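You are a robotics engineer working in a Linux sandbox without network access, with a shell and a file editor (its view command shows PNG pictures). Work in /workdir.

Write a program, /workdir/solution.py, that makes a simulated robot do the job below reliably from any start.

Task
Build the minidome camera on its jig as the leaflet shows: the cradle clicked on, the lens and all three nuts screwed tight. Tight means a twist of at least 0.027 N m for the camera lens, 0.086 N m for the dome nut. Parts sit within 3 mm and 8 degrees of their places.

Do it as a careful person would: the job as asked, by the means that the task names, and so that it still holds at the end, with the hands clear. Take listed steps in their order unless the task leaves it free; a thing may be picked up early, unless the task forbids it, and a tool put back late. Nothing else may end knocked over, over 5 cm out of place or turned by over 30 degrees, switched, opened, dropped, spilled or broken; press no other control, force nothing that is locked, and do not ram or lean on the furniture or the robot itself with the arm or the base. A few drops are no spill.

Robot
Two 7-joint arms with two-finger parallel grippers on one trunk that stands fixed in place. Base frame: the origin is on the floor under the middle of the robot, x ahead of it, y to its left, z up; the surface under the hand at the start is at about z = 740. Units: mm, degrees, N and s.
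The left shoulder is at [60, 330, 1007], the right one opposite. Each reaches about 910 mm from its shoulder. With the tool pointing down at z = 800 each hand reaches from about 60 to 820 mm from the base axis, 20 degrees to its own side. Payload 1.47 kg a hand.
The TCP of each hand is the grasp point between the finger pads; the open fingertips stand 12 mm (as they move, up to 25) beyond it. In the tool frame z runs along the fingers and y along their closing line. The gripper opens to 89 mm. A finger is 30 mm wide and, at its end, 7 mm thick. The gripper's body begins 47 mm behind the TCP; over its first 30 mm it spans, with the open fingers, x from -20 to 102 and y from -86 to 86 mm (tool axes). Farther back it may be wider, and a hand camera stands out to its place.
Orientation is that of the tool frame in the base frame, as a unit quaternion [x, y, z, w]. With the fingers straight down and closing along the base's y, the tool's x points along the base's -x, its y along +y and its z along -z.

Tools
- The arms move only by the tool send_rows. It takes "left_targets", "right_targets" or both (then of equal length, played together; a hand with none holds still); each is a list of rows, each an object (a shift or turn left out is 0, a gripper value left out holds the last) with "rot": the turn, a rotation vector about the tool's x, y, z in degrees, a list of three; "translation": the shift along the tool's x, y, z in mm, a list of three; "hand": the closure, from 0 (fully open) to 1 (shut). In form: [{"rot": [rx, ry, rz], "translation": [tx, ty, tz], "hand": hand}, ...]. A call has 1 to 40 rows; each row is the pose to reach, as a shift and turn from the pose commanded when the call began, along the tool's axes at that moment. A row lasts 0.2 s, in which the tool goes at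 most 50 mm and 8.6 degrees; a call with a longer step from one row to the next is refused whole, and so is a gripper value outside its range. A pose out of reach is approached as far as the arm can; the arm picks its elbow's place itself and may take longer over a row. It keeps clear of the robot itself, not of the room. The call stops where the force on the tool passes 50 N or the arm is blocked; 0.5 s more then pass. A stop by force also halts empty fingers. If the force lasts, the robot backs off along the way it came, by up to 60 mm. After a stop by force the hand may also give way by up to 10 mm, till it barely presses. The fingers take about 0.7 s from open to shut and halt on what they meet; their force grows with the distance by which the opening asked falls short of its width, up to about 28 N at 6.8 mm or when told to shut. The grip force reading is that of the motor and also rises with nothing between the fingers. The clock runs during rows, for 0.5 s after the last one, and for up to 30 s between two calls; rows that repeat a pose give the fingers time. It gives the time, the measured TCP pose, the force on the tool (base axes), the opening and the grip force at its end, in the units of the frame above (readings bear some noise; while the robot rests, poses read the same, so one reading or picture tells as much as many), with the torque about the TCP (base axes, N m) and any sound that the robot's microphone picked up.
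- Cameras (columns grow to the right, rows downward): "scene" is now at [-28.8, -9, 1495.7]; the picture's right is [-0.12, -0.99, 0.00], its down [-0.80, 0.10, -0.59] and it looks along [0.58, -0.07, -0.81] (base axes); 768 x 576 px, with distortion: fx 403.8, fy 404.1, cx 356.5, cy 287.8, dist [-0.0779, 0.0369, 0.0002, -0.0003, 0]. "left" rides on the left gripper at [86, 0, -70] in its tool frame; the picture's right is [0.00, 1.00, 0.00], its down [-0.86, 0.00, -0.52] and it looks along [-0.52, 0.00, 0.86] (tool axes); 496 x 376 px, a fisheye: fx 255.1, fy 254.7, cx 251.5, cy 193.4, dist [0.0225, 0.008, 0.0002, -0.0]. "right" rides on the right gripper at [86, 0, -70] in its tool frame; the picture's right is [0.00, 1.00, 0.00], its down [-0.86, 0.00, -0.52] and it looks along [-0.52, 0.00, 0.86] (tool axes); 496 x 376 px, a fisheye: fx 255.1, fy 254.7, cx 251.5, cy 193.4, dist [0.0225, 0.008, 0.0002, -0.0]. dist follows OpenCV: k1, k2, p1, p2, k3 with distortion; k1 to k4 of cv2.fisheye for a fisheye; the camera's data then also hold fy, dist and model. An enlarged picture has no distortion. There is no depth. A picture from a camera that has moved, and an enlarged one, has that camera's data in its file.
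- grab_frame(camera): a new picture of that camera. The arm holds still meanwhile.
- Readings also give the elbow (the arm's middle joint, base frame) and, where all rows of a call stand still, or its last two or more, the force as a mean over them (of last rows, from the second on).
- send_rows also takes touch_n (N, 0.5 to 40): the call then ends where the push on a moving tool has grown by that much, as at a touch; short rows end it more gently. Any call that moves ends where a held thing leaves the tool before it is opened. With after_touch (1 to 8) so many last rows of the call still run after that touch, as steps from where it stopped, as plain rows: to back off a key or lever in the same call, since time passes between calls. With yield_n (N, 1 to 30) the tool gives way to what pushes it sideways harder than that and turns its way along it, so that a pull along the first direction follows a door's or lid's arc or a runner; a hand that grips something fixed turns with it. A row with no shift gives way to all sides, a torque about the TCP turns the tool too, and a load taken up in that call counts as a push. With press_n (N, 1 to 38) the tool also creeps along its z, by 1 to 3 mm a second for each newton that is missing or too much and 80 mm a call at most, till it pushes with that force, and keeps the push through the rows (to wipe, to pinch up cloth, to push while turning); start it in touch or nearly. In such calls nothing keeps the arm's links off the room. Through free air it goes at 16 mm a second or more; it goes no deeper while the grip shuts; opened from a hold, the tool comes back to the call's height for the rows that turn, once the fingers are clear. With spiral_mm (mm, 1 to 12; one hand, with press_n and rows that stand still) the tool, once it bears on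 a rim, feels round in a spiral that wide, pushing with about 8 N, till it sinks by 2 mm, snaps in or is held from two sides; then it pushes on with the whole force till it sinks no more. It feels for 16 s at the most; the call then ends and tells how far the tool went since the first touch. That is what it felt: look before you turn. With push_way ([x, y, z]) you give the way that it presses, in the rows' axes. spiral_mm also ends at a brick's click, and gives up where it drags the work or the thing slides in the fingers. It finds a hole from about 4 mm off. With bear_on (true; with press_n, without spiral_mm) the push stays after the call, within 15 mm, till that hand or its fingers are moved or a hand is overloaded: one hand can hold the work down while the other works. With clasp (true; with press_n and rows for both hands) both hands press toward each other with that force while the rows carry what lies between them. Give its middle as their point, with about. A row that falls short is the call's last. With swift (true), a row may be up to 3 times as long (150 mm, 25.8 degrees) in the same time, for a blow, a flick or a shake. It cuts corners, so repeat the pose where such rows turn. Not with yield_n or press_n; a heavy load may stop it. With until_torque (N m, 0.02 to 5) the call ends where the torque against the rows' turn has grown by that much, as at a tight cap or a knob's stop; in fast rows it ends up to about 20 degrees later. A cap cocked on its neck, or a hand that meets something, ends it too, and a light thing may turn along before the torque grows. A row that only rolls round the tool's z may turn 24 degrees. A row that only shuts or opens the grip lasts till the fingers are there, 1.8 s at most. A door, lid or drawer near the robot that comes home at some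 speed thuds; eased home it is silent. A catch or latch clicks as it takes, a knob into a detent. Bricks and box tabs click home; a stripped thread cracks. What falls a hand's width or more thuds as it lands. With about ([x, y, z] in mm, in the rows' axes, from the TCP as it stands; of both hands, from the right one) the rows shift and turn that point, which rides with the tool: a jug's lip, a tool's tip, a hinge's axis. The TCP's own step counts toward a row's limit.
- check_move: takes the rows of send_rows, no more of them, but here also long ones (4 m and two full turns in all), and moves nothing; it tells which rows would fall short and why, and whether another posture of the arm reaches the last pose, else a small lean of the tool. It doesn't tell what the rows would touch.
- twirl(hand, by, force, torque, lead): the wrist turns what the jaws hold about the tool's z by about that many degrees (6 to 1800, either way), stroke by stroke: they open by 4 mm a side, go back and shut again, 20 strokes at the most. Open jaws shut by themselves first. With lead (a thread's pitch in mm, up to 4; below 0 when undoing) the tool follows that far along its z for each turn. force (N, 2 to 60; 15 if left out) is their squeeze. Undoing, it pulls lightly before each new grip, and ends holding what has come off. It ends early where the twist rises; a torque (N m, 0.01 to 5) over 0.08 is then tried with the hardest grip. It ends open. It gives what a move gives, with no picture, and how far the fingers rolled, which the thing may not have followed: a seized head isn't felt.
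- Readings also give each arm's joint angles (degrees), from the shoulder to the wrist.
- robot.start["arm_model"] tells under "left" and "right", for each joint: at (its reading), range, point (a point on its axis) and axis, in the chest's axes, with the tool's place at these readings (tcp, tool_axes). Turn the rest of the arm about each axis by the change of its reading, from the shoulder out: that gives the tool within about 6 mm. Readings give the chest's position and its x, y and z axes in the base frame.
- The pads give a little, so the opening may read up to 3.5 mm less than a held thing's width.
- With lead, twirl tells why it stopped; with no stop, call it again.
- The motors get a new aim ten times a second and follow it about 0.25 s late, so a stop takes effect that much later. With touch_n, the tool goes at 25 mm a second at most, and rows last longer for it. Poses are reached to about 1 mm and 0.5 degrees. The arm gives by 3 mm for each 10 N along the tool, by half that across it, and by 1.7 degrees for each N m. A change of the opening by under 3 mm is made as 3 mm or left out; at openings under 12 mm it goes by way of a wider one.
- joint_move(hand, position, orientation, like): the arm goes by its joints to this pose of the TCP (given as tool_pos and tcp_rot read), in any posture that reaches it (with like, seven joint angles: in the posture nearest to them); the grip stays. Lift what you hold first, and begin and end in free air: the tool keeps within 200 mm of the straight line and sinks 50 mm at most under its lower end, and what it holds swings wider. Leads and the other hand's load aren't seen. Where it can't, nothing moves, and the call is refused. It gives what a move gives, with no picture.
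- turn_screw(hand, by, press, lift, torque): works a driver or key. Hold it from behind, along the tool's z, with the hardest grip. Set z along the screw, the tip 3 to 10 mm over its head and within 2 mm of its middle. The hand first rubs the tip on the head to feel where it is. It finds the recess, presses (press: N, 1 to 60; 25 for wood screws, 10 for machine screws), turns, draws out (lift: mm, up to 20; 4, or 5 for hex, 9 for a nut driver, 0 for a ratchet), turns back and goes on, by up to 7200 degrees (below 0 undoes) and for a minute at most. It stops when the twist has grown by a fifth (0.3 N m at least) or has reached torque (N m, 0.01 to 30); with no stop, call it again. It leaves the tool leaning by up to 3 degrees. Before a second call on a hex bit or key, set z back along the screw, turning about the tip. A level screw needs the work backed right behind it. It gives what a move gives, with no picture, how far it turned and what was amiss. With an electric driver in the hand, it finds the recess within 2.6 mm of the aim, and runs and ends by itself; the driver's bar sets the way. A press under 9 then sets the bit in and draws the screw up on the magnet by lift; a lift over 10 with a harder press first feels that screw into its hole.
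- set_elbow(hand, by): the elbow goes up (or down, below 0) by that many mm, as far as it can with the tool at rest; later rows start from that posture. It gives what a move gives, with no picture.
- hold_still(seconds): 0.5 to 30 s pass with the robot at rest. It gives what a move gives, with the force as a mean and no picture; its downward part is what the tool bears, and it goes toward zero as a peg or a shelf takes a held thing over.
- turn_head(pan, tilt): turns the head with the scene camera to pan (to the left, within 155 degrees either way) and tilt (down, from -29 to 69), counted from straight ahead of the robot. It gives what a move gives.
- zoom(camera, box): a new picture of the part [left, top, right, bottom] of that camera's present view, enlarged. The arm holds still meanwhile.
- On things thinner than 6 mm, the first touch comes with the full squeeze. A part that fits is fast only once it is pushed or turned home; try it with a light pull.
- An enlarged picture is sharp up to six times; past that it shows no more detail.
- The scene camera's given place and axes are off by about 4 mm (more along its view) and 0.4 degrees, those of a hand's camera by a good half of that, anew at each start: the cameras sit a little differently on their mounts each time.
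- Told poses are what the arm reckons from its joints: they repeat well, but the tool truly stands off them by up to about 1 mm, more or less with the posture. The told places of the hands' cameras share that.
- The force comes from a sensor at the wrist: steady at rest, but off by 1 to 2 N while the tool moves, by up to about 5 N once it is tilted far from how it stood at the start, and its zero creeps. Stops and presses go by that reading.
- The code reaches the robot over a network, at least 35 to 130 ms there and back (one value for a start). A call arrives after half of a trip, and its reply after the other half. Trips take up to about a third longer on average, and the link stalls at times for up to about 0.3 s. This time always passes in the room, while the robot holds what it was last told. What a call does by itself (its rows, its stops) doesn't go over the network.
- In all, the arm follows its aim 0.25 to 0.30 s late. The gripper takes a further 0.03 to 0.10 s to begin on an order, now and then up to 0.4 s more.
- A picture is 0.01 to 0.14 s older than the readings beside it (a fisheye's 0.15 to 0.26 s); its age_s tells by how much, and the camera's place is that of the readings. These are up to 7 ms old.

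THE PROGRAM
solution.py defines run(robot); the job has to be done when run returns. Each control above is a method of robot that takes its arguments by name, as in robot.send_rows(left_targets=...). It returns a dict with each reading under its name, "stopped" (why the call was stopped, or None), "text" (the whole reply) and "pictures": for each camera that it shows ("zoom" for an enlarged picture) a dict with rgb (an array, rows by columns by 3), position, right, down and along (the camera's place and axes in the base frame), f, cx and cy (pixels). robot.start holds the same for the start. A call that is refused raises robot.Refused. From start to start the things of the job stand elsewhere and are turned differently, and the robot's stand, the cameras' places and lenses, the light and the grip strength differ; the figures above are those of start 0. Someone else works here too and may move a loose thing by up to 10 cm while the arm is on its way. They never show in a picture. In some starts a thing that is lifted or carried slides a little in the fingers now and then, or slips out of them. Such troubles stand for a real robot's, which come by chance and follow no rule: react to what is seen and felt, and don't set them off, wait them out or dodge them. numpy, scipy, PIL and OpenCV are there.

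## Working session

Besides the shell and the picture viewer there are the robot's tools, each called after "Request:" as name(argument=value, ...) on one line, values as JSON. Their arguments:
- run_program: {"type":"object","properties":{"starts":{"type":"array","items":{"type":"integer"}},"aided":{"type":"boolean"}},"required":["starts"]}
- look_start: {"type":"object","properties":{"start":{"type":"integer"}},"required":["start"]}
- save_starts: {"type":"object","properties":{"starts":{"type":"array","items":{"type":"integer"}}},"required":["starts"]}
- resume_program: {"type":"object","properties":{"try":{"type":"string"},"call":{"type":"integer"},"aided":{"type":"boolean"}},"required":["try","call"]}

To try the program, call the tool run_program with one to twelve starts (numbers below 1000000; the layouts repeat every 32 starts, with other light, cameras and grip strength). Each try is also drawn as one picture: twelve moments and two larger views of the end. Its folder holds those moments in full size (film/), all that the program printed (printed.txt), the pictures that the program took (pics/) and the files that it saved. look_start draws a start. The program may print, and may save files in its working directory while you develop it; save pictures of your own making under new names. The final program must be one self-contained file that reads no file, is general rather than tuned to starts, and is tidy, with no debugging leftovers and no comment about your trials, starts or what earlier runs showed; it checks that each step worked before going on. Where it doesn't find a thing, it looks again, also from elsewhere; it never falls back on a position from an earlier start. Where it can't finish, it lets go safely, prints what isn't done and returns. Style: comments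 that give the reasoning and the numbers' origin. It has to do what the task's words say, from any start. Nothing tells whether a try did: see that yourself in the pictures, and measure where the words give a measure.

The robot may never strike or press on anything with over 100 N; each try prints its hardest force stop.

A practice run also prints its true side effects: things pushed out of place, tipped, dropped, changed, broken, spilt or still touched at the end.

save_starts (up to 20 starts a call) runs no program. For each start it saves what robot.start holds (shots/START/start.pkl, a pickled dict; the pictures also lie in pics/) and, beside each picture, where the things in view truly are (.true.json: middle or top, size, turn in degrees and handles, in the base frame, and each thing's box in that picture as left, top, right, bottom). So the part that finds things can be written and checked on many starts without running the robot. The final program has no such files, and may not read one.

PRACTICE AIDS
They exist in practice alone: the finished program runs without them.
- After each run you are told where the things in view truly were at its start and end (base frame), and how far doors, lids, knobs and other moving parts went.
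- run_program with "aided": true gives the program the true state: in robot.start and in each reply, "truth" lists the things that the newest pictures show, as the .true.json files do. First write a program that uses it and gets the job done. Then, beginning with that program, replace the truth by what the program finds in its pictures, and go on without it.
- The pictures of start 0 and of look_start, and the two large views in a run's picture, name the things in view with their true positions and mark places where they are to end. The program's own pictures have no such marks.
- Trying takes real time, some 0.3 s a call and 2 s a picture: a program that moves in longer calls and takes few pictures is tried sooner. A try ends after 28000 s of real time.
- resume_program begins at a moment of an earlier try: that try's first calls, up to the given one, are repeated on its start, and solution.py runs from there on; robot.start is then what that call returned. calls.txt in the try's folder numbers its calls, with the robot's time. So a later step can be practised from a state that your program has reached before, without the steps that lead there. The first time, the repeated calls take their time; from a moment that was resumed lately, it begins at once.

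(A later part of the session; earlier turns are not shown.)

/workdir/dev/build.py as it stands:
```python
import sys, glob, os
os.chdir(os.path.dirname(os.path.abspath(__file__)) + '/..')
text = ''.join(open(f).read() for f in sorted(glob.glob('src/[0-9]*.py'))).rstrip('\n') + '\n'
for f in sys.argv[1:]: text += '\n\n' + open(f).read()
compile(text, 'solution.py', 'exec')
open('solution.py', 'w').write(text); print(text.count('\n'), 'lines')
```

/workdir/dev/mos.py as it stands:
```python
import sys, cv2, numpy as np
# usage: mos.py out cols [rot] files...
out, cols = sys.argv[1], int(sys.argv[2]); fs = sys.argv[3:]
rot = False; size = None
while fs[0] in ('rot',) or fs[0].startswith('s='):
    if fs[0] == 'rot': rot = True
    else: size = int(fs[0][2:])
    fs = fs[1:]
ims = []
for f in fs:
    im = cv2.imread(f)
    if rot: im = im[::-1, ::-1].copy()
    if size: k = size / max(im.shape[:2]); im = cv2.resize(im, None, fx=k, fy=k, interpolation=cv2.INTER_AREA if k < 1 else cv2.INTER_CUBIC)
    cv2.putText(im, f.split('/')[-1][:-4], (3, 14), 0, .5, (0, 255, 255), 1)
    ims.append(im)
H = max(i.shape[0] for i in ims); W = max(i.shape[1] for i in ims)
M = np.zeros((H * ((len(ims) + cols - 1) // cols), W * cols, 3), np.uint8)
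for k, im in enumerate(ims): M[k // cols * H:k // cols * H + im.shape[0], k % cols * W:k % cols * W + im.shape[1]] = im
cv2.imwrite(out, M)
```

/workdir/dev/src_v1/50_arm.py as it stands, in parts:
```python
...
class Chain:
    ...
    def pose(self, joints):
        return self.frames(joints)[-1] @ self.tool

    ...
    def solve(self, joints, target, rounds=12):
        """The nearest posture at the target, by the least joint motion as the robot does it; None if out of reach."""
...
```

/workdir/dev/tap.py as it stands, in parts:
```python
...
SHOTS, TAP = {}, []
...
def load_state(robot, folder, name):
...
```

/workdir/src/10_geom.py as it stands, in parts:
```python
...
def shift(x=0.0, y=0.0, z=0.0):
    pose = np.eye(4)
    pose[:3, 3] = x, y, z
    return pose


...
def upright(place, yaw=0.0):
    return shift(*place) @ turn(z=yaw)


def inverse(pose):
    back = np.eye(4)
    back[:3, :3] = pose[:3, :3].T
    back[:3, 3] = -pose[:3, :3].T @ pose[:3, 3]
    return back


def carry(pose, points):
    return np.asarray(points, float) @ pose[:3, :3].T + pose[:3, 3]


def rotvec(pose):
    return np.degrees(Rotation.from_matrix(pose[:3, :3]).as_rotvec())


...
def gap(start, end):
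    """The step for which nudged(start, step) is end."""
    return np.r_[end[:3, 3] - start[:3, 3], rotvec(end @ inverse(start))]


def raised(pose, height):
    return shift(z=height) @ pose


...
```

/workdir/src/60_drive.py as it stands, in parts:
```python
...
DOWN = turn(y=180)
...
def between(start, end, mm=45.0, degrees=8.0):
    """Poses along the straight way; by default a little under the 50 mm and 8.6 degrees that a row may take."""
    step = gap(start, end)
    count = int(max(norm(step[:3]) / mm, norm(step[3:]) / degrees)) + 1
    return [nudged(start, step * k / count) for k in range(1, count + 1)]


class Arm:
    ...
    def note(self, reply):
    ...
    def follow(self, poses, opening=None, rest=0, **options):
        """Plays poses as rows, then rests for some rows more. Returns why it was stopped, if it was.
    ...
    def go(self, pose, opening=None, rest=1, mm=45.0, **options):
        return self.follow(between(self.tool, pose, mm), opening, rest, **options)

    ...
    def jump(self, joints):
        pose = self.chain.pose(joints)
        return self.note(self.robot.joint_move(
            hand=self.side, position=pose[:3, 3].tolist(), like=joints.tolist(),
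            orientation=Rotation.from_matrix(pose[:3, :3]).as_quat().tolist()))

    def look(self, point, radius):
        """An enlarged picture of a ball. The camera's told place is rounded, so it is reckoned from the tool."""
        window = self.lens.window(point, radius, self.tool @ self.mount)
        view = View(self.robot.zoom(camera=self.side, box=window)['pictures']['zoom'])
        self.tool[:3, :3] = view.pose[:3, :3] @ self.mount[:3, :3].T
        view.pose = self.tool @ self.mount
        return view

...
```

```bash
cd /workdir; cut -c1-170 runs/018_start9/printed.txt | sed -n '/== 1_ring/,/== 2_/p;/== 5_lens/,/== 7_/p' | grep -v "^      fit" | head -120; echo; cut -c1-170 runs/018_start0/printed.txt | sed -n '/== 1_ring/,/== 2_/p'; grep -h "rise\|inserted\|==" runs/018_start9/printed.txt | cut -c1-110 | head -50
```

```text
== 1_ring after call 53 levels [np.float64(0.6), np.float64(0.0)] cpu 19
   plan left tilt 0 0.0s yaw 120 -> 120 goal [646.65 -39.49 764.  ] [ 17.  50.  -0.  58.   0.  72. -43.]
   54    92s r joint_move  dq 1 -> [349.6, -305.4, 1179.5] F[-0.2, -0.9, -0.1] Tz0.010 w88.8/0 
   55    95s l joint_move  dq 1 -> [714.6, 129.2, 877.7] F[-0.1, 0.0, 0.3] Tz0.000 w19.6/0 
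   56    96s l 1 rows hand 0.76  -> [714.2, 129.2, 877.6] F[-0.1, 0.0, 0.2] Tz0.000 w19.6/0 
        -> [747.71 151.35 752.  ] moved [1.56 3.54 0.  ] rise 0.18
   58    98s l 4 rows  -> [715.8, 133.0, 788.4] F[-0.1, 0.2, 0.4] Tz-0.010 w19.6/0 
        -> [747.99 151.69 752.  ] moved [0.29 0.34 0.  ] rise 0.39
   60    99s l 1 rows  -> [716.0, 132.9, 784.0] F[0.0, 0.1, 0.4] Tz0.000 w19.6/0 
   61   100s l 3 rows {'touch_n': 6} -> [715.9, 132.8, 777.3] F[-0.4, 0.3, 1.0] Tz0.000 w19.6/0 
   62   107s l 3 rows hand 1.00  -> [716.0, 132.8, 777.4] F[0.2, 0.1, 0.2] Tz0.000 w8.1/5 
   63   110s l 11 rows  -> [615.2, -58.3, 807.4] F[-0.3, -0.2, 0.2] Tz0.000 w8.1/5 
        -> [646.68 -39.15 781.93] moved [-0.3   0.43  0.  ] rise 0.53
        -> [647.47 -38.6  752.  ] moved [ 0.82  0.88 -0.07] rise 0.63
   65   112s l 4 rows  -> [615.8, -57.3, 800.6] F[0.3, 0.0, 0.3] Tz0.000 w8.1/4 
   66   113s l 2 rows  -> [616.5, -58.7, 798.1] F[-0.1, 0.2, 0.1] Tz0.000 w8.1/4 
   67   114s l 3 rows  -> [615.6, -57.4, 794.6] F[0.0, 0.0, 0.0] Tz0.000 w8.1/5 
   68   116s l 4 rows {'touch_n': 4.0} -> [615.9, -57.5, 792.5] F[-0.6, 0.8, 2.3] Tz0.010 w8.1/5 
   inserted to 3.14 off [ 0.07  0.11 -0.24]
   69   117s l 1 rows hand 0.76  -> [615.9, -57.6, 791.4] F[-0.2, -0.1, 0.3] Tz0.000 w22.1/0 
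   70   118s l 4 rows  -> [616.0, -57.4, 810.1] F[0.0, -0.1, 0.3] Tz0.000 w22.1/0 
        -> [647.61 -39.04 764.  ] moved [ 0.14 -0.44  0.  ] rise 0.35
   72   119s l 2 rows  -> [615.0, -58.9, 875.0] F[-0.1, 0.0, 0.2] Tz0.000 w22.1/0 
== 2_board after call 72 levels [np.float64(0.6), np.float64(0.0)] cpu 20
== 5_lens after call 133 levels [np.float64(0.6), np.float64(0.0)] cpu 24
   plan right tilt 0 0.0s yaw 180 -> -150 goal [648.58 -39.78 794.3 ] [ 4. 35.  0. 85. -0. 61.  4.]
  134   210s l joint_move  dq 1 -> [350.6, 329.7, 1179.3] F[0.2, -0.1, 0.0] Tz0.000 w38.1/0 
  135   213s r joint_move  dq 1 -> [680.0, -287.3, 870.7] F[-0.2, -0.4, -0.3] Tz0.000 w88.8/0 
  136   214s r 1 rows hand 0.66  -> [680.1, -287.4, 870.6] F[-0.2, -0.5, -0.4] Tz0.010 w29.7/0 
        -> [ 678.86 -287.88  740.  ] moved [-1.68 -0.73  0.  ] rise 1.59
  138   216s r 4 rows  -> [678.7, -287.6, 790.6] F[-0.1, -0.8, -0.3] Tz0.000 w29.7/0 
        -> [ 679.04 -287.8   740.  ] moved [0.18 0.08 0.  ] rise 0.62
  140   217s r 1 rows  -> [679.0, -287.6, 785.5] F[0.0, -0.8, -0.1] Tz0.000 w29.7/0 
  141   219s r 5 rows {'touch_n': 6} -> [679.1, -287.8, 770.0] F[-0.3, -0.8, -0.3] Tz0.010 w29.7/0 
  142   220s r 3 rows hand 1.00  -> [679.1, -287.8, 770.1] F[-0.3, -0.6, 0.0] Tz0.000 w16.0/28 
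  143   224s r 13 rows  -> [649.0, -39.7, 842.2] F[0.0, -0.9, -0.5] Tz0.000 w16.0/28 
        -> [649.04 -40.03 812.1 ] moved [ 0.07 -0.07  0.  ] rise 0.20
        -> [648.28 -40.43 778.2 ] moved [-0.3  -0.65  0.03] rise 1.00
  145   225s r 4 rows  -> [648.6, -40.0, 835.8] F[0.3, -0.5, -0.3] Tz0.010 w16.0/28 
  146   226s r 2 rows  -> [647.6, -40.9, 832.7] F[0.4, -0.6, -0.3] Tz-0.010 w16.0/28 
  147   228s r 2 rows  -> [648.8, -39.8, 830.9] F[-0.1, -0.7, 0.2] Tz-0.010 w16.0/28 
  148   229s r 7 rows {'touch_n': 4.0} -> [648.7, -39.2, 826.2] F[-0.3, -0.5, 0.1] Tz0.000 w16.0/28 stopped in row 7 (right hand): TOUCH
  149   231s r 4 rows {'touch_n': 4.0} -> [648.6, -39.7, 826.2] F[0.0, -0.4, 0.7] Tz0.000 w16.0/28 stopped in row 4 (right hand): TOUCH
  150   232s r 4 rows {'touch_n': 4.0} -> [648.6, -39.6, 826.2] F[-0.4, -0.5, 1.0] Tz0.000 w16.0/28 stopped in row 4 (right hand): TOUCH
   inserted to 1.8 off [ 0.45  0.76 -0.26]
  151   234s r 8 rows {'until_torque': 0.05} -> [648.6, -39.6, 826.0] F[-0.4, -0.5, 2.5] Tz0.000 w16.0/28 
   turned 64 z 1.6 tq [0.12 0.   0.  ]
  152   239s r 17 rows hand 0.74  -> [649.2, -39.7, 825.8] F[0.0, -0.4, 0.0] Tz0.000 w22.7/0 
  153   240s r 1 rows hand 1.00  -> [648.8, -40.1, 825.4] F[0.3, -0.6, -0.3] Tz0.000 w16.0/28 
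  154   244s r 16 rows {'until_torque': 0.05} -> [648.8, -39.3, 825.3] F[-0.1, -0.7, 0.0] Tz0.000 w16.0/28 
   turned 192 z 0.9 tq [0.07 0.05 0.  ]
  155   248s r 17 rows hand 0.74  -> [648.5, -40.2, 825.7] F[0.0, -0.6, -0.4] Tz0.000 w22.7/0 
  156   249s r 1 rows hand 1.00  -> [648.5, -40.2, 826.0] F[0.2, -0.7, 0.1] Tz0.000 w16.0/27 
  157   253s r 16 rows {'until_torque': 0.05} -> [648.4, -39.4, 825.6] F[-0.3, -0.3, 1.3] Tz0.000 w16.0/27 
   turned 320 z 1.2 tq [0.04 0.07 0.  ]
  158   257s r 17 rows hand 0.74  -> [648.6, -40.2, 825.4] F[0.5, -0.9, -0.2] Tz0.010 w22.7/0 
  159   258s r 1 rows hand 1.00  -> [648.6, -40.2, 825.4] F[0.2, -0.5, -0.2] Tz0.010 w15.7/28 
  160   262s r 16 rows {'until_torque': 0.05} -> [649.1, -39.3, 825.5] F[-0.5, -0.5, -0.1] Tz0.010 w15.7/28 
   turned 448 z 1.1 tq [0.06 0.01 0.01]
  161   266s r 17 rows hand 0.74  -> [648.9, -39.5, 825.4] F[0.0, -0.5, 0.0] Tz0.000 w22.7/0 
  162   267s r 1 rows hand 1.00  -> [648.6, -40.0, 825.5] F[0.2, -1.1, 0.6] Tz-0.010 w16.0/28 
  163   271s r 16 rows {'until_torque': 0.05} -> [648.4, -39.5, 825.2] F[-0.1, -0.7, 2.3] Tz-0.010 w16.0/28 
   turned 576 z 0.8 tq [ 0.07  0.1  -0.01]
  164   275s r 17 rows hand 0.74  -> [648.8, -40.1, 824.6] F[0.2, -0.7, -0.1] Tz-0.010 w22.7/0 
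  165   276s r 1 rows hand 1.00  -> [648.8, -40.2, 824.6] F[0.0, -0.6, -0.1] Tz-0.010 w16.0/28 
  166   280s r 16 rows {'until_torque': 0.05} -> [648.6, -39.3, 824.7] F[-0.2, -0.5, 0.0] Tz0.000 w16.0/28 
   turned 704 z 0.3 tq [0.09 0.04 0.  ]
  167   285s r 17 rows hand 0.74  -> [648.4, -40.2, 825.0] F[0.2, -0.8, -0.1] Tz0.000 w22.4/0 
  168   286s r 1 rows hand 1.00  -> [648.2, -40.1, 825.5] F[0.2, -0.8, 0.0] Tz0.000 w15.7/28 
  169   290s r 16 rows {'until_torque': 0.05} -> [649.2, -39.3, 824.8] F[-0.6, -0.6, 2.4] Tz0.000 w15.7/27 
   turned 832 z 0.4 tq [0.07 0.05 0.  ]
  170   294s r 17 rows hand 0.74  -> [648.4, -39.6, 824.5] F[0.1, -0.5, -0.1] Tz0.000 w22.7/0 
  171   295s r 1 rows hand 1.00  -> [648.6, -39.7, 824.7] F[0.4, -0.8, 0.0] Tz0.000 w16.0/28 
  172   299s r 16 rows {'until_torque': 0.05} -> [648.5, -39.5, 824.7] F[-0.3, -0.5, -0.4] Tz0.000 w16.0/28 
   turned 960 z 0.3 tq [0.1  0.04 0.  ]
  173   303s r 17 rows hand 0.74  -> [648.5, -39.4, 824.5] F[0.2, -0.8, -0.4] Tz0.000 w22.7/0 
  174   304s r 1 rows hand 1.00  -> [648.5, -39.8, 824.4] F[-0.1, -0.7, -0.1] Tz-0.010 w16.0/28 
  175   309s r 16 rows {'until_torque': 0.05} -> [648.9, -39.6, 824.8] F[0.0, -0.7, -0.5] Tz0.000 w16.0/28 stopped in row 16 (right hand): the torque grew by the amount a
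   turned 1085 z 0.4 tq [0.05 0.08 0.  ]
  176   310s r 4 rows  -> [648.5, -39.4, 824.2] F[-1.3, -0.6, 1.0] Tz0.010 w16.0/28 
   tq [0.07 0.03 0.01] [-1.3 -0.6  1. ]
  177   311s r 4 rows  -> [648.6, -39.4, 824.3] F[-2.3, -0.3, 0.8] Tz0.040 w16.0/28 
   tq [0.09 0.14 0.04] [-2.3 -0.3  0.8]
  178   313s r 4 rows  -> [649.1, -40.0, 824.9] F[-2.5, -0.7, 1.0] Tz0.080 w15.7/28 
   tq [0.09 0.07 0.08] [-2.5 -0.7  1. ]
  179   314s r 1 rows hand 0.66  -> [649.1, -40.0, 823.6] F[0.1, -0.6, -0.3] Tz0.000 w29.7/0 
  180   315s r 4 rows  -> [649.4, -40.3, 851.4] F[0.3, -0.7, -0.7] Tz-0.010 w29.7/0 
        -> [647.78 -39.54 794.3 ] moved [-0.5   0.89  0.  ] rise 0.71
  182   317s r 1 rows  -> [649.6, -40.5, 875.1] F[0.2, -0.7, 0.0] Tz-0.010 w29.7/0 
== 6_ir after call 182 levels [np.float64(0.6), np.float64(0.0)] cpu 25
   plan right tilt 0 0.0s yaw 175 -> -165 goal [647.78 -39.54 793.1 ] [  9.  22. -14. 107.   6.  52.  -2.]
  183   319s r joint_move  dq 0 -> [607.6, -359.9, 865.7] F[0.2, -0.7, -0.4] Tz0.000 w29.7/0 
  184   320s r 1 rows hand 0.39  -> [607.7, -359.7, 865.7] F[0.3, -0.5, -0.3] Tz-0.010 w53.5/0 
        -> [ 605.63 -360.14  740.  ] moved [-2.4  -0.6  -0.35] rise 0.74
  186   322s r 4 rows  -> [605.7, -360.3, 780.0] F[0.3, -0.8, -0.3] Tz-0.010 w53.5/0 
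        -> [ 605.8  -360.31  740.  ] moved [ 0.17 -0.16  0.12] rise 0.57
  188   324s r 1 rows  -> [606.0, -359.9, 775.5] F[0.2, -0.4, -0.2] Tz0.000 w53.5/0 
  189   325s r 4 rows {'touch_n': 6} -> [606.4, -361.0, 765.2] F[0.2, -0.8, -0.1] Tz0.000 w53.5/0 
  190   326s r 3 rows hand 1.00  -> [606.4, -361.0, 765.3] F[0.2, -0.6, 0.0] Tz-0.010 w38.4/28 
  191   330s r 16 rows  -> [649.2, -38.7, 850.3] F[0.1, -0.7, -0.6] Tz0.000 w38.4/28 
        -> [648.65 -38.89 825.  ] moved [ 0.19 -0.03  0.37] rise 0.55
        -> [647.55 -40.22 794.3 ] moved [-0.23 -0.68  0.  ] rise 0.66
  193   332s r 3 rows  -> [648.1, -40.3, 845.5] F[0.4, -0.5, -0.5] Tz0.000 w38.4/28 
  194   333s r 3 rows  -> [647.9, -40.3, 842.3] F[0.3, -1.1, -0.5] Tz-0.010 w38.4/28 
  195   334s r 2 rows  -> [648.2, -40.2, 839.2] F[0.4, -0.7, -0.2] Tz-0.010 w38.4/28 
  196   338s r 17 rows {'touch_n': 4.0} -> [648.5, -39.8, 818.3] F[-0.1, -1.0, 2.5] Tz0.000 w38.4/27 
   inserted to -0.1 off [0.4  0.25 0.13]
  197   339s r 1 rows hand 0.39  -> [648.0, -39.7, 816.7] F[0.1, -0.8, -0.3] Tz-0.010 w54.0/0 
  198   341s r 4 rows  -> [647.6, -40.3, 838.6] F[0.1, -0.8, -0.2] Tz-0.010 w54.0/0 
        -> [647.91 -40.07 793.1 ] moved [0.36 0.15 0.33] rise 0.76
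  200   343s r 1 rows  -> [647.6, -41.0, 873.6] F[0.3, -0.6, -0.2] Tz0.000 w54.0/0 
== 7_hood after call 200 levels [np.float64(0.6), np.float64(0.0)] cpu 27

== 1_ring after call 53 levels [np.float64(-0.1), np.float64(0.3)] cpu 19
   plan left tilt 0 0.0s yaw 120 -> 120 goal [648.65 -39.4  764.  ] [ 17.  51.   0.  55.  -0.  73. -44.]
   54    89s r joint_move  dq 1 -> [349.8, -305.2, 1180.1] F[-0.2, 0.0, 0.1] Tz-0.020 w88.7/0 
   55    93s l joint_move  dq 2 -> [718.9, 132.6, 877.2] F[-0.1, 0.1, 0.2] Tz0.000 w19.7/0 
   56    94s l 1 rows hand 0.76  -> [718.9, 132.6, 877.3] F[0.0, 0.2, 0.1] Tz0.000 w19.7/0 
      fit 57 ring [748.29 152.1  751.64] yaw -0.2 lean 0.0 sup 0.91 | moved [-2.73  1.34 -0.36  0.  ] | free lean 0.2 0.91
        -> [748.31 151.92 752.  ] moved [-2.7   1.17  0.  ] rise -0.36
   58    96s l 4 rows  -> [716.2, 133.2, 788.2] F[-0.3, 0.2, -0.1] Tz0.000 w19.7/0 
      fit 59 ring [747.95 152.38 752.27] yaw -0.2 lean 0.0 sup 0.84 | moved [-0.36  0.46  0.27  0.  ] | free lean 0.4 0.82
        -> [747.93 152.61 752.  ] moved [-0.38  0.69  0.  ] rise 0.27
   60    97s l 1 rows  -> [715.6, 134.4, 784.6] F[-0.2, -0.1, 0.1] Tz-0.010 w19.7/0 
   61    98s l 3 rows {'touch_n': 6} -> [715.5, 134.7, 776.5] F[-0.3, 0.7, 0.9] Tz0.000 w19.7/0 
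   62   105s l 3 rows hand 1.00  -> [715.5, 133.4, 776.9] F[-0.2, 0.1, 0.1] Tz-0.010 w8.2/6 
   63   108s l 11 rows  -> [616.5, -57.4, 805.1] F[-0.1, 0.0, -0.1] Tz0.000 w8.2/7 
      fit 64 ring [648.09 -39.73 782.16] yaw -0.6 lean 0.1 sup 0.78 | moved [-0.33 -0.92  1.92  0.  ] | free lean 1.4 0.87
        -> [648.02 -37.92 780.25] moved [-0.41  0.89  0.  ] rise 1.92
      fit 64 base [648.21 -38.23 751.91] yaw -0.1 lean 0.0 sup 0.86 | moved [-0.44  1.16 -0.09  0.11] | free lean 0.2 0.86
        -> [648.21 -38.3  752.  ] moved [-0.43  1.1   0.11] rise -0.09
   65   110s l 3 rows  -> [617.0, -57.8, 801.1] F[-0.4, 0.2, 0.0] Tz0.000 w8.2/6 
   66   111s l 3 rows  -> [616.6, -58.4, 797.0] F[-0.3, 0.3, 0.1] Tz-0.010 w8.2/6 
   67   112s l 2 rows  -> [616.9, -57.5, 794.1] F[-0.3, 0.0, 0.3] Tz0.000 w8.2/6 
   68   113s l 4 rows {'touch_n': 4.0} -> [617.0, -59.1, 792.1] F[-0.7, -0.2, 1.5] Tz0.020 w8.2/6 
   inserted to 3.08 off [ 0.23 -1.42 -0.36]
   69   114s l 1 rows hand 0.76  -> [616.5, -58.4, 791.5] F[-0.3, 0.0, 0.1] Tz0.000 w21.8/0 
   70   116s l 4 rows  -> [617.0, -58.8, 809.8] F[-0.4, 0.2, 0.0] Tz-0.010 w21.8/0 
      fit 71 ring [648.98 -39.76 762.61] yaw -0.1 lean 0.0 sup 0.65 | moved [ 0.77 -1.46 -1.39  0.  ] | free lean 0.3 0.64
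        -> [649.05 -40.75 764.  ] moved [ 0.83 -2.45  0.  ] rise -1.39
   72   117s l 2 rows  -> [616.8, -58.5, 874.1] F[-0.5, 0.4, -0.5] Tz0.000 w21.8/0 
== 2_board after call 72 levels [np.float64(-0.1), np.float64(0.3)] cpu 20
        -> [649.45 -40.83 752.  ] moved [ 0.72 -5.62 -0.08] rise -0.71
== 0_base after call 33 levels [np.float64(0.6), np.float64(0.0)] cpu 16
        -> [434.21  47.87 740.  ] moved [-1.52  2.33 -0.19] rise -0.08
        -> [434.58  47.89 740.  ] moved [ 0.37  0.02 -0.04] rise 0.31
        -> [646.44 -41.63 775.88] moved [-0.14 -0.03  0.12] rise -0.04
        -> [648.79 -39.89 752.  ] moved [-0.66  0.95  0.  ] rise 0.05
   inserted to 1.57 off [0.11 0.31 0.04]
        -> [646.65 -39.49 752.  ] moved [0.21 0.4  0.13] rise 0.02
== 1_ring after call 53 levels [np.float64(0.6), np.float64(0.0)] cpu 19
        -> [747.71 151.35 752.  ] moved [1.56 3.54 0.  ] rise 0.18
        -> [747.99 151.69 752.  ] moved [0.29 0.34 0.  ] rise 0.39
        -> [646.68 -39.15 781.93] moved [-0.3   0.43  0.  ] rise 0.53
        -> [647.47 -38.6  752.  ] moved [ 0.82  0.88 -0.07] rise 0.63
   inserted to 3.14 off [ 0.07  0.11 -0.24]
        -> [647.61 -39.04 764.  ] moved [ 0.14 -0.44  0.  ] rise 0.35
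== 2_board after call 72 levels [np.float64(0.6), np.float64(0.0)] cpu 20
        -> [639.17 239.43 740.  ] moved [ 2.68  4.65 -0.46] rise -0.19
        -> [639.09 239.26 740.  ] moved [-0.09 -0.17  0.1 ] rise -0.27
        -> [647.66 -38.74 783.8 ] moved [ 0.06 -0.02 -0.07] rise -0.44
        -> [647.8 -39.3 752. ] moved [ 0.33 -0.7  -0.1 ] rise 0.28
   inserted to 2.4 off [-0.12 -0.04 -0.01]
        -> [647.93 -39.9  764.  ] moved [ 0.13 -0.59  0.13] rise -0.70
== 3_cradle after call 90 levels [np.float64(0.6), np.float64(0.0)] cpu 22
        -> [566.3  288.56 740.  ] moved [ 0.17  4.95 -0.42] rise 0.46
        -> [566.35 289.15 740.  ] moved [0.05 0.59 0.02] rise 0.69
        -> [649.38 -39.79 788.8 ] moved [-0.   -0.02 -0.42] rise 0.62
        -> [648.6  -38.48 764.  ] moved [ 0.67  1.42 -0.35] rise -0.09
   inserted to 1.3 off [ 0.61 -0.4   0.08]
        -> [649.24 -38.02 766.  ] moved [ 0.65  0.46 -0.29] rise 1.79
== 4_block after call 115 levels [np.float64(0.6), np.float64(0.0)] cpu 23
        -> [572.15 184.76 740.  ] moved [ 0.11  2.93 -0.73] rise 1.16
        -> [572.   185.32 740.  ] moved [-0.15  0.57 -0.01] rise 0.41
        -> [648.36 -38.22 798.7 ] moved [-0.35 -0.03  0.14] rise 0.51
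        -> [648.29 -39.87 766.  ] moved [-0.96 -1.86  0.36] rise 0.59
   inserted to 0.1 off [ 0.56  0.35 -0.22]
        -> [648.58 -39.78 778.2 ] moved [ 0.3   0.09 -0.19] rise 1.16
== 5_lens after call 133 levels [np.float64(0.6), np.float64(0.0)] cpu 24
        -> [ 678.86 -287.88  740.  ] moved [-1.68 -0.73  0.  ] rise 1.59
        -> [ 679.04 -287.8   740.  ] moved [0.18 0.08 0.  ] rise 0.62
        -> [649.04 -40.03 812.1 ] moved [ 0.07 -0.07  0.  ] rise 0.20
        -> [648.28 -40.43 778.2 ] moved [-0.3  -0.65  0.03] rise 1.00
   inserted to 1.8 off [ 0.45  0.76 -0.26]
        -> [647.78 -39.54 794.3 ] moved [-0.5   0.89  0.  ] rise 0.71
== 6_ir after call 182 levels [np.float64(0.6), np.float64(0.0)] cpu 25
        -> [ 605.63 -360.14  740.  ] moved [-2.4  -0.6  -0.35] rise 0.74
        -> [ 605.8  -360.31  740.  ] moved [ 0.17 -0.16  0.12] rise 0.57
        -> [648.65 -38.89 825.  ] moved [ 0.19 -0.03  0.37] rise 0.55
        -> [647.55 -40.22 794.3 ] moved [-0.23 -0.68  0.  ] rise 0.66
   inserted to -0.1 off [0.4  0.25 0.13]
        -> [647.91 -40.07 793.1 ] moved [0.36 0.15 0.33] rise 0.76
```

```bash
cd /workdir
cat > /tmp/tail.py <<'EOF'
def _run(robot):
    job = load_state(robot.real, '018_start9', '7_hood'); robot = TAP[0]
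    arm = job.right
    def pic(name):
        v = arm.look(carry(arm.tool, [0, 0, 20]), 24); cv2.imwrite(name + '.jpg', (255 * (v.rgb[::-1, ::-1, ::-1] / 255.) ** .6).astype(np.uint8))
    pic('p0')
    for k, o in enumerate((24.2, 23.2, 22, 20, 17)):
        arm.follow([arm.tool], opening=28)
        arm.follow([arm.tool], opening=o, rest=2); pic('p%d' % (k + 1))
        arm.go(raised(arm.tool, 10), mm=5); pic('q%d' % (k + 1)); arm.go(raised(arm.tool, -10), mm=5)
    arm.follow([arm.tool], opening=38)
    arm.go(raised(arm.tool, 120))
    top = upright([648, -40, 900], -150) @ DOWN
    j = arm.chain.solve(arm.joints, top, 40); arm.jump(j)
    cmd = shift(0); cmd[:] = arm.chain.pose(j)
    rng = np.random.default_rng(1)
    def ff(pose, mm, rest, **k):
        nonlocal cmd
        rows = []
        for p in [*between(cmd, pose, mm), *[pose] * rest]:
            s = inverse(cmd) @ p; rows.append(dict(translation=s[:3, 3].tolist(), rot=rotvec(s).tolist()))
        arm.note(robot.real.send_rows(right_targets=rows, **k)); cmd = pose
        return gap(cmd, raised(arm.tool, -arm.level))[:3]
    for rep in range(14):
        slow = rep >= 7
        ff(shift(*rng.normal(size=2) * 40, 25) @ top, 40, 0); ff(raised(top, 25), 40, 0)
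        e = [ff(top, 25, 2)]
        aim = shift(*rng.normal(size=2) * 0.8) @ top
        for d in (6, 9, 12): e.append(ff(raised(aim, -d), 1.5 if slow else 3, 3 if slow else 1))
        e.append(ff(raised(aim, -20), 1.5, 1, touch_n=4))
        o = robot.real.hold_still(seconds=2); arm.note(o); e.append(gap(cmd, raised(arm.tool, -arm.level))[:3])
        print('corr', (aim - top)[:2, 3], *[np.round(x, 1) for x in e])
EOF
python3 dev/build.py dev/tap.py /tmp/tail.py
```

```text
1561 lines
```

Request:
resume_program(try="018_start9", call=207)

```text
start 9: the program ran to its end; ended at 570 s after 146 calls; force stops 0; side effects: none; picture: runs/019_start9/film.png
truly, at the start (base frame, mm): dome base middle [433.0, 50.0, 756.0], turned 47.0 degrees; blue sealing ring middle [748.0, 151.0, 754.0], turned -90.0 degrees; camera board middle [638.0, 239.0, 746.0], turned 103.0 degrees; sensor block middle [572.0, 186.0, 750.0], turned -63.0 degrees; infrared ring middle [608.0, -360.0, 744.0], turned -81.0 degrees; lens hood middle [801.0, -297.0, 745.0], turned -92.0 degrees; dome cover middle [719.0, -185.0, 768.0], turned 17.0 degrees; sensor cradle middle [567.0, 288.0, 749.0], turned 131.0 degrees; camera lens middle [681.0, -287.0, 749.0], turned -120.0 degrees; dome nut middle [615.0, -276.0, 747.0], turned -51.0 degrees; dome nut middle [773.0, -74.0, 747.0], turned 107.0 degrees; dome nut middle [585.0, -197.0, 747.0], turned 45.0 degrees; yellow network plug middle [662.0, 426.0, 746.0], turned -90.0 degrees; green power plug middle [660.0, 491.0, 746.0], turned -90.0 degrees
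truly, at the end (base frame, mm): dome base middle [651.0, -39.0, 768.0], turned -90.0 degrees; blue sealing ring middle [648.0, -40.0, 766.0], turned -90.0 degrees; camera board middle [649.0, -39.0, 770.0], turned -92.0 degrees; sensor block middle [649.0, -39.0, 788.0], turned -92.0 degrees; infrared ring middle [649.0, -39.0, 797.0], turned -60.0 degrees; lens hood middle [801.0, -297.0, 745.0], turned -94.0 degrees; dome cover middle [719.0, -185.0, 768.0], turned 17.0 degrees; sensor cradle middle [649.0, -39.0, 776.0], turned 88.0 degrees; camera lens middle [649.0, -39.0, 803.0], turned -93.0 degrees; dome nut middle [615.0, -276.0, 747.0], turned -51.0 degrees; dome nut middle [773.0, -74.0, 747.0], turned 107.0 degrees; dome nut middle [585.0, -197.0, 747.0], turned 45.0 degrees; leaflet middle [945.0, -39.0, 873.0], turned -90.0 degrees; dome screw carton middle [988.0, -314.0, 777.0], turned -87.0 degrees
rows hand 0.77  -> [800.7, -297.6, 768.1] F[0.0, -0.7, 1.6] Tz0.010 w20.7/2 
  223   372s r 4 rows  -> [800.2, -297.4, 777.1] F[0.3, -0.8, -0.2] Tz0.000 w20.7/2 
  225   373s r 4 rows  -> [800.6, -297.7, 767.7] F[-0.1, -0.6, 0.7] Tz0.010 w20.7/3 
  226   374s r 1 rows hand 0.68  -> [800.1, -297.7, 767.1] F[0.1, -0.4, -0.1] Tz0.000 w27.7/0 
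  227   376s r 3 rows hand 0.81  -> [800.1, -297.7, 767.4] F[0.2, -0.8, 0.4] Tz0.010 w18.8/5 
  229   377s r 4 rows  -> [800.2, -297.6, 777.3] F[0.1, -0.7, -0.1] Tz0.000 w18.8/5 
  231   379s r 4 rows  -> [800.2, -297.6, 767.4] F[-0.1, -0.5, 0.4] Tz0.010 w18.8/4 
  232   380s r 1 rows hand 0.57  -> [800.2, -297.6, 767.4] F[-0.3, -0.7, 0.3] Tz0.010 w37.5/0 
  233   382s r 4 rows  -> [800.5, -297.7, 887.6] F[-0.5, -0.6, -0.2] Tz0.010 w37.5/0 
  234   384s r joint_move  dq 0 -> [648.3, -41.1, 899.6] F[0.1, -0.6, 0.0] Tz-0.010 w37.5/0 
corr [ 0.26 -1.04] [ 0.3  0.2 -1. ] [-0.2  0.3  0. ] [ 0.   0.6 -0.3] [ 0.2 -0.2 -0.4] [-0.2 -0.1 -0.3] [-0.2  0.  -0.1]
corr [-0.43  0.46] [ 0.1  0.  -0.2] [ 0.2 -0.1 -0.5] [ 0.3 -0.1 -0.4] [ 0.2 -0.2 -0.3] [-0.2 -0.3  0.1] [-0.2 -0.3  0.2]
corr [0.02 0.44] [ 0.  -0.4  0. ] [ 0.3  0.4 -0.2] [ 0.3 -0.  -0.2] [0.3 0.2 0.1] [-0.4  0.4 -0.2] [-0.4  0.4  0. ]
corr [-0.39  0.48] [-0.3  0.  -0.6] [ 0.2 -0.3 -0.4] [ 0.4 -0.2  0. ] [ 0.4 -0.1  0.3] [0.5 0.  0.2] [0.5 0.  0.1]
corr [-0.63 -0.21] [ 0.2  0.4 -0.1] [ 0.4  0.3 -0.1] [-0.2 -0.6  0.2] [ 0.  -0.2  0.4] [-0.1 -0.3  0.3] [-0.1 -0.2  0.5]
corr [1.04 0.81] [ 0.6  0.  -0.2] [ 0.4 -0.3  0.4] [ 0.4 -0.1  0.2] [-0.2  0.1  0.3] [-0.2 -0.   0.2] [-0.1 -0.   0.3]
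corr [-0.14 -0.34] [ 0.2 -0.3 -0.5] [0.2 0.1 0.3] [0.6 0.2 0.1] [-0.4  0.2  0.1] [0.  0.2 0.2] [-0.1  0.2  0.3]
corr [ 1.69 -0.89] [ 0.  -0.2 -0.2] [ 0.1 -0.2  0. ] [ 0.5 -0.  -0.1] [0.5 0.2 0.4] [0.4 0.1 0.1] [0.4 0.1 0.1]
corr [0.52 0.53] [-0.1 -0.1 -0.4] [-0.3  0.1  0.1] [-0.2  0.2 -0.1] [ 0.1  0.1 -0.1] [0.1 0.1 0. ] [ 0.1  0.1 -0.1]
corr [0.13 0.09] [-0.3 -0.1 -0.3] [ 0.1 -0.1  0. ] [ 0.2 -0.2  0. ] [ 0.4 -0.1 -0.1] [ 0.4 -0.2 -0.2] [ 0.5 -0.1  0.1]
corr [-0.06 -0.76] [0.1 0.1 0. ] [0.3 0.4 0.5] [0.5 0.2 0.4] [0.8 0.3 0.3] [ 0.7  0.4 -0.1] [0.7 0.4 0.1]
corr [ 0.03 -0.41] [ 0.4 -0.2  0. ] [0.1 0.2 0.1] [0.3 0.3 0.2] [ 0.3  0.3 -0.1] [ 0.4  0.3 -0.2] [0.4 0.3 0.1]
corr [ 0.26 -0.65] [0.1 0.1 0. ] [-0.3 -0.4  0. ] [-0.1 -0.2  0.3] [ 0.1 -0.3  0. ] [0.2 0.1 0.4] [0.2 0.2 0.6]
corr [ 0.7  -0.86] [0.  0.2 0. ] [ 0.2 -0.3 -0.4] [ 0.3 -0.3  0.2] [ 0.5 -0.1  0. ] [ 0.3 -0.3 -0.5] [ 0.3 -0.2 -0.3]
```

```bash
cd /workdir; cut -c1-150 runs/019_start9/printed.txt | head -22; cd runs/019_start9; python3 ../../dev/mos.py ../../pics/a.png 4 s=380 p0.jpg p1.jpg q1.jpg p2.jpg q2.jpg p3.jpg q3.jpg p4.jpg q4.jpg p5.jpg q5.jpg; grep -h "torque grew" ../018_start9/printed.txt | cut -c100-400
```

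```text
  202   353s r 1 rows hand 0.68  -> [799.7, -297.5, 767.6] F[0.2, -0.6, 0.0] Tz0.000 w28.0/0 
  203   354s r 3 rows hand 0.73  -> [799.7, -297.5, 767.9] F[0.2, -0.4, 0.2] Tz0.000 w24.4/1 
  205   355s r 4 rows  -> [799.5, -297.6, 778.0] F[0.4, -0.9, -0.3] Tz0.010 w24.4/1 
  207   357s r 4 rows  -> [799.7, -297.7, 767.4] F[0.1, -0.8, -0.1] Tz0.020 w24.4/1 
  208   358s r 1 rows hand 0.68  -> [800.0, -297.7, 767.5] F[0.1, -0.7, -0.3] Tz0.010 w28.3/0 
  209   359s r 3 rows hand 0.74  -> [800.0, -297.7, 767.1] F[0.3, -0.7, -0.1] Tz0.010 w23.5/1 stopped in row 3 (right hand): the held thing left the t
  211   361s r 4 rows  -> [799.9, -297.7, 777.4] F[-0.1, -0.7, -0.2] Tz0.010 w23.2/1 
  213   362s r 4 rows  -> [800.4, -297.8, 767.0] F[0.0, -0.6, 0.4] Tz0.010 w23.2/1 
  214   363s r 1 rows hand 0.68  -> [800.3, -297.7, 766.9] F[-0.3, -0.4, 0.1] Tz0.000 w28.0/0 
  215   365s r 3 rows hand 0.75  -> [800.4, -297.7, 767.4] F[0.0, -0.7, 0.6] Tz0.010 w20.7/2 
  217   366s r 4 rows  -> [800.2, -297.7, 777.2] F[0.2, -0.7, -0.1] Tz0.000 w20.7/3 
  219   368s r 4 rows  -> [800.6, -297.7, 767.5] F[0.3, -0.7, 0.6] Tz0.010 w21.3/2 
  220   369s r 1 rows hand 0.68  -> [800.5, -297.7, 767.4] F[0.1, -0.5, 0.0] Tz0.010 w27.7/0 
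  221   370s r 3 rows hand 0.77  -> [800.7, -297.6, 768.1] F[0.0, -0.7, 1.6] Tz0.010 w20.7/2 
  223   372s r 4 rows  -> [800.2, -297.4, 777.1] F[0.3, -0.8, -0.2] Tz0.000 w20.7/2 
  225   373s r 4 rows  -> [800.6, -297.7, 767.7] F[-0.1, -0.6, 0.7] Tz0.010 w20.7/3 
  226   374s r 1 rows hand 0.68  -> [800.1, -297.7, 767.1] F[0.1, -0.4, -0.1] Tz0.000 w27.7/0 
  227   376s r 3 rows hand 0.81  -> [800.1, -297.7, 767.4] F[0.2, -0.8, 0.4] Tz0.010 w18.8/5 
  229   377s r 4 rows  -> [800.2, -297.6, 777.3] F[0.1, -0.7, -0.1] Tz0.000 w18.8/5 
  231   379s r 4 rows  -> [800.2, -297.6, 767.4] F[-0.1, -0.5, 0.4] Tz0.010 w18.8/4 
  232   380s r 1 rows hand 0.57  -> [800.2, -297.6, 767.4] F[-0.3, -0.7, 0.3] Tz0.010 w37.5/0 
  233   382s r 4 rows  -> [800.5, -297.7, 887.6] F[-0.5, -0.6, -0.2] Tz0.010 w37.5/0 
16.0/28 stopped in row 16 (right hand): the torque grew by the amount asked; the commanded pose is now the measured one
```

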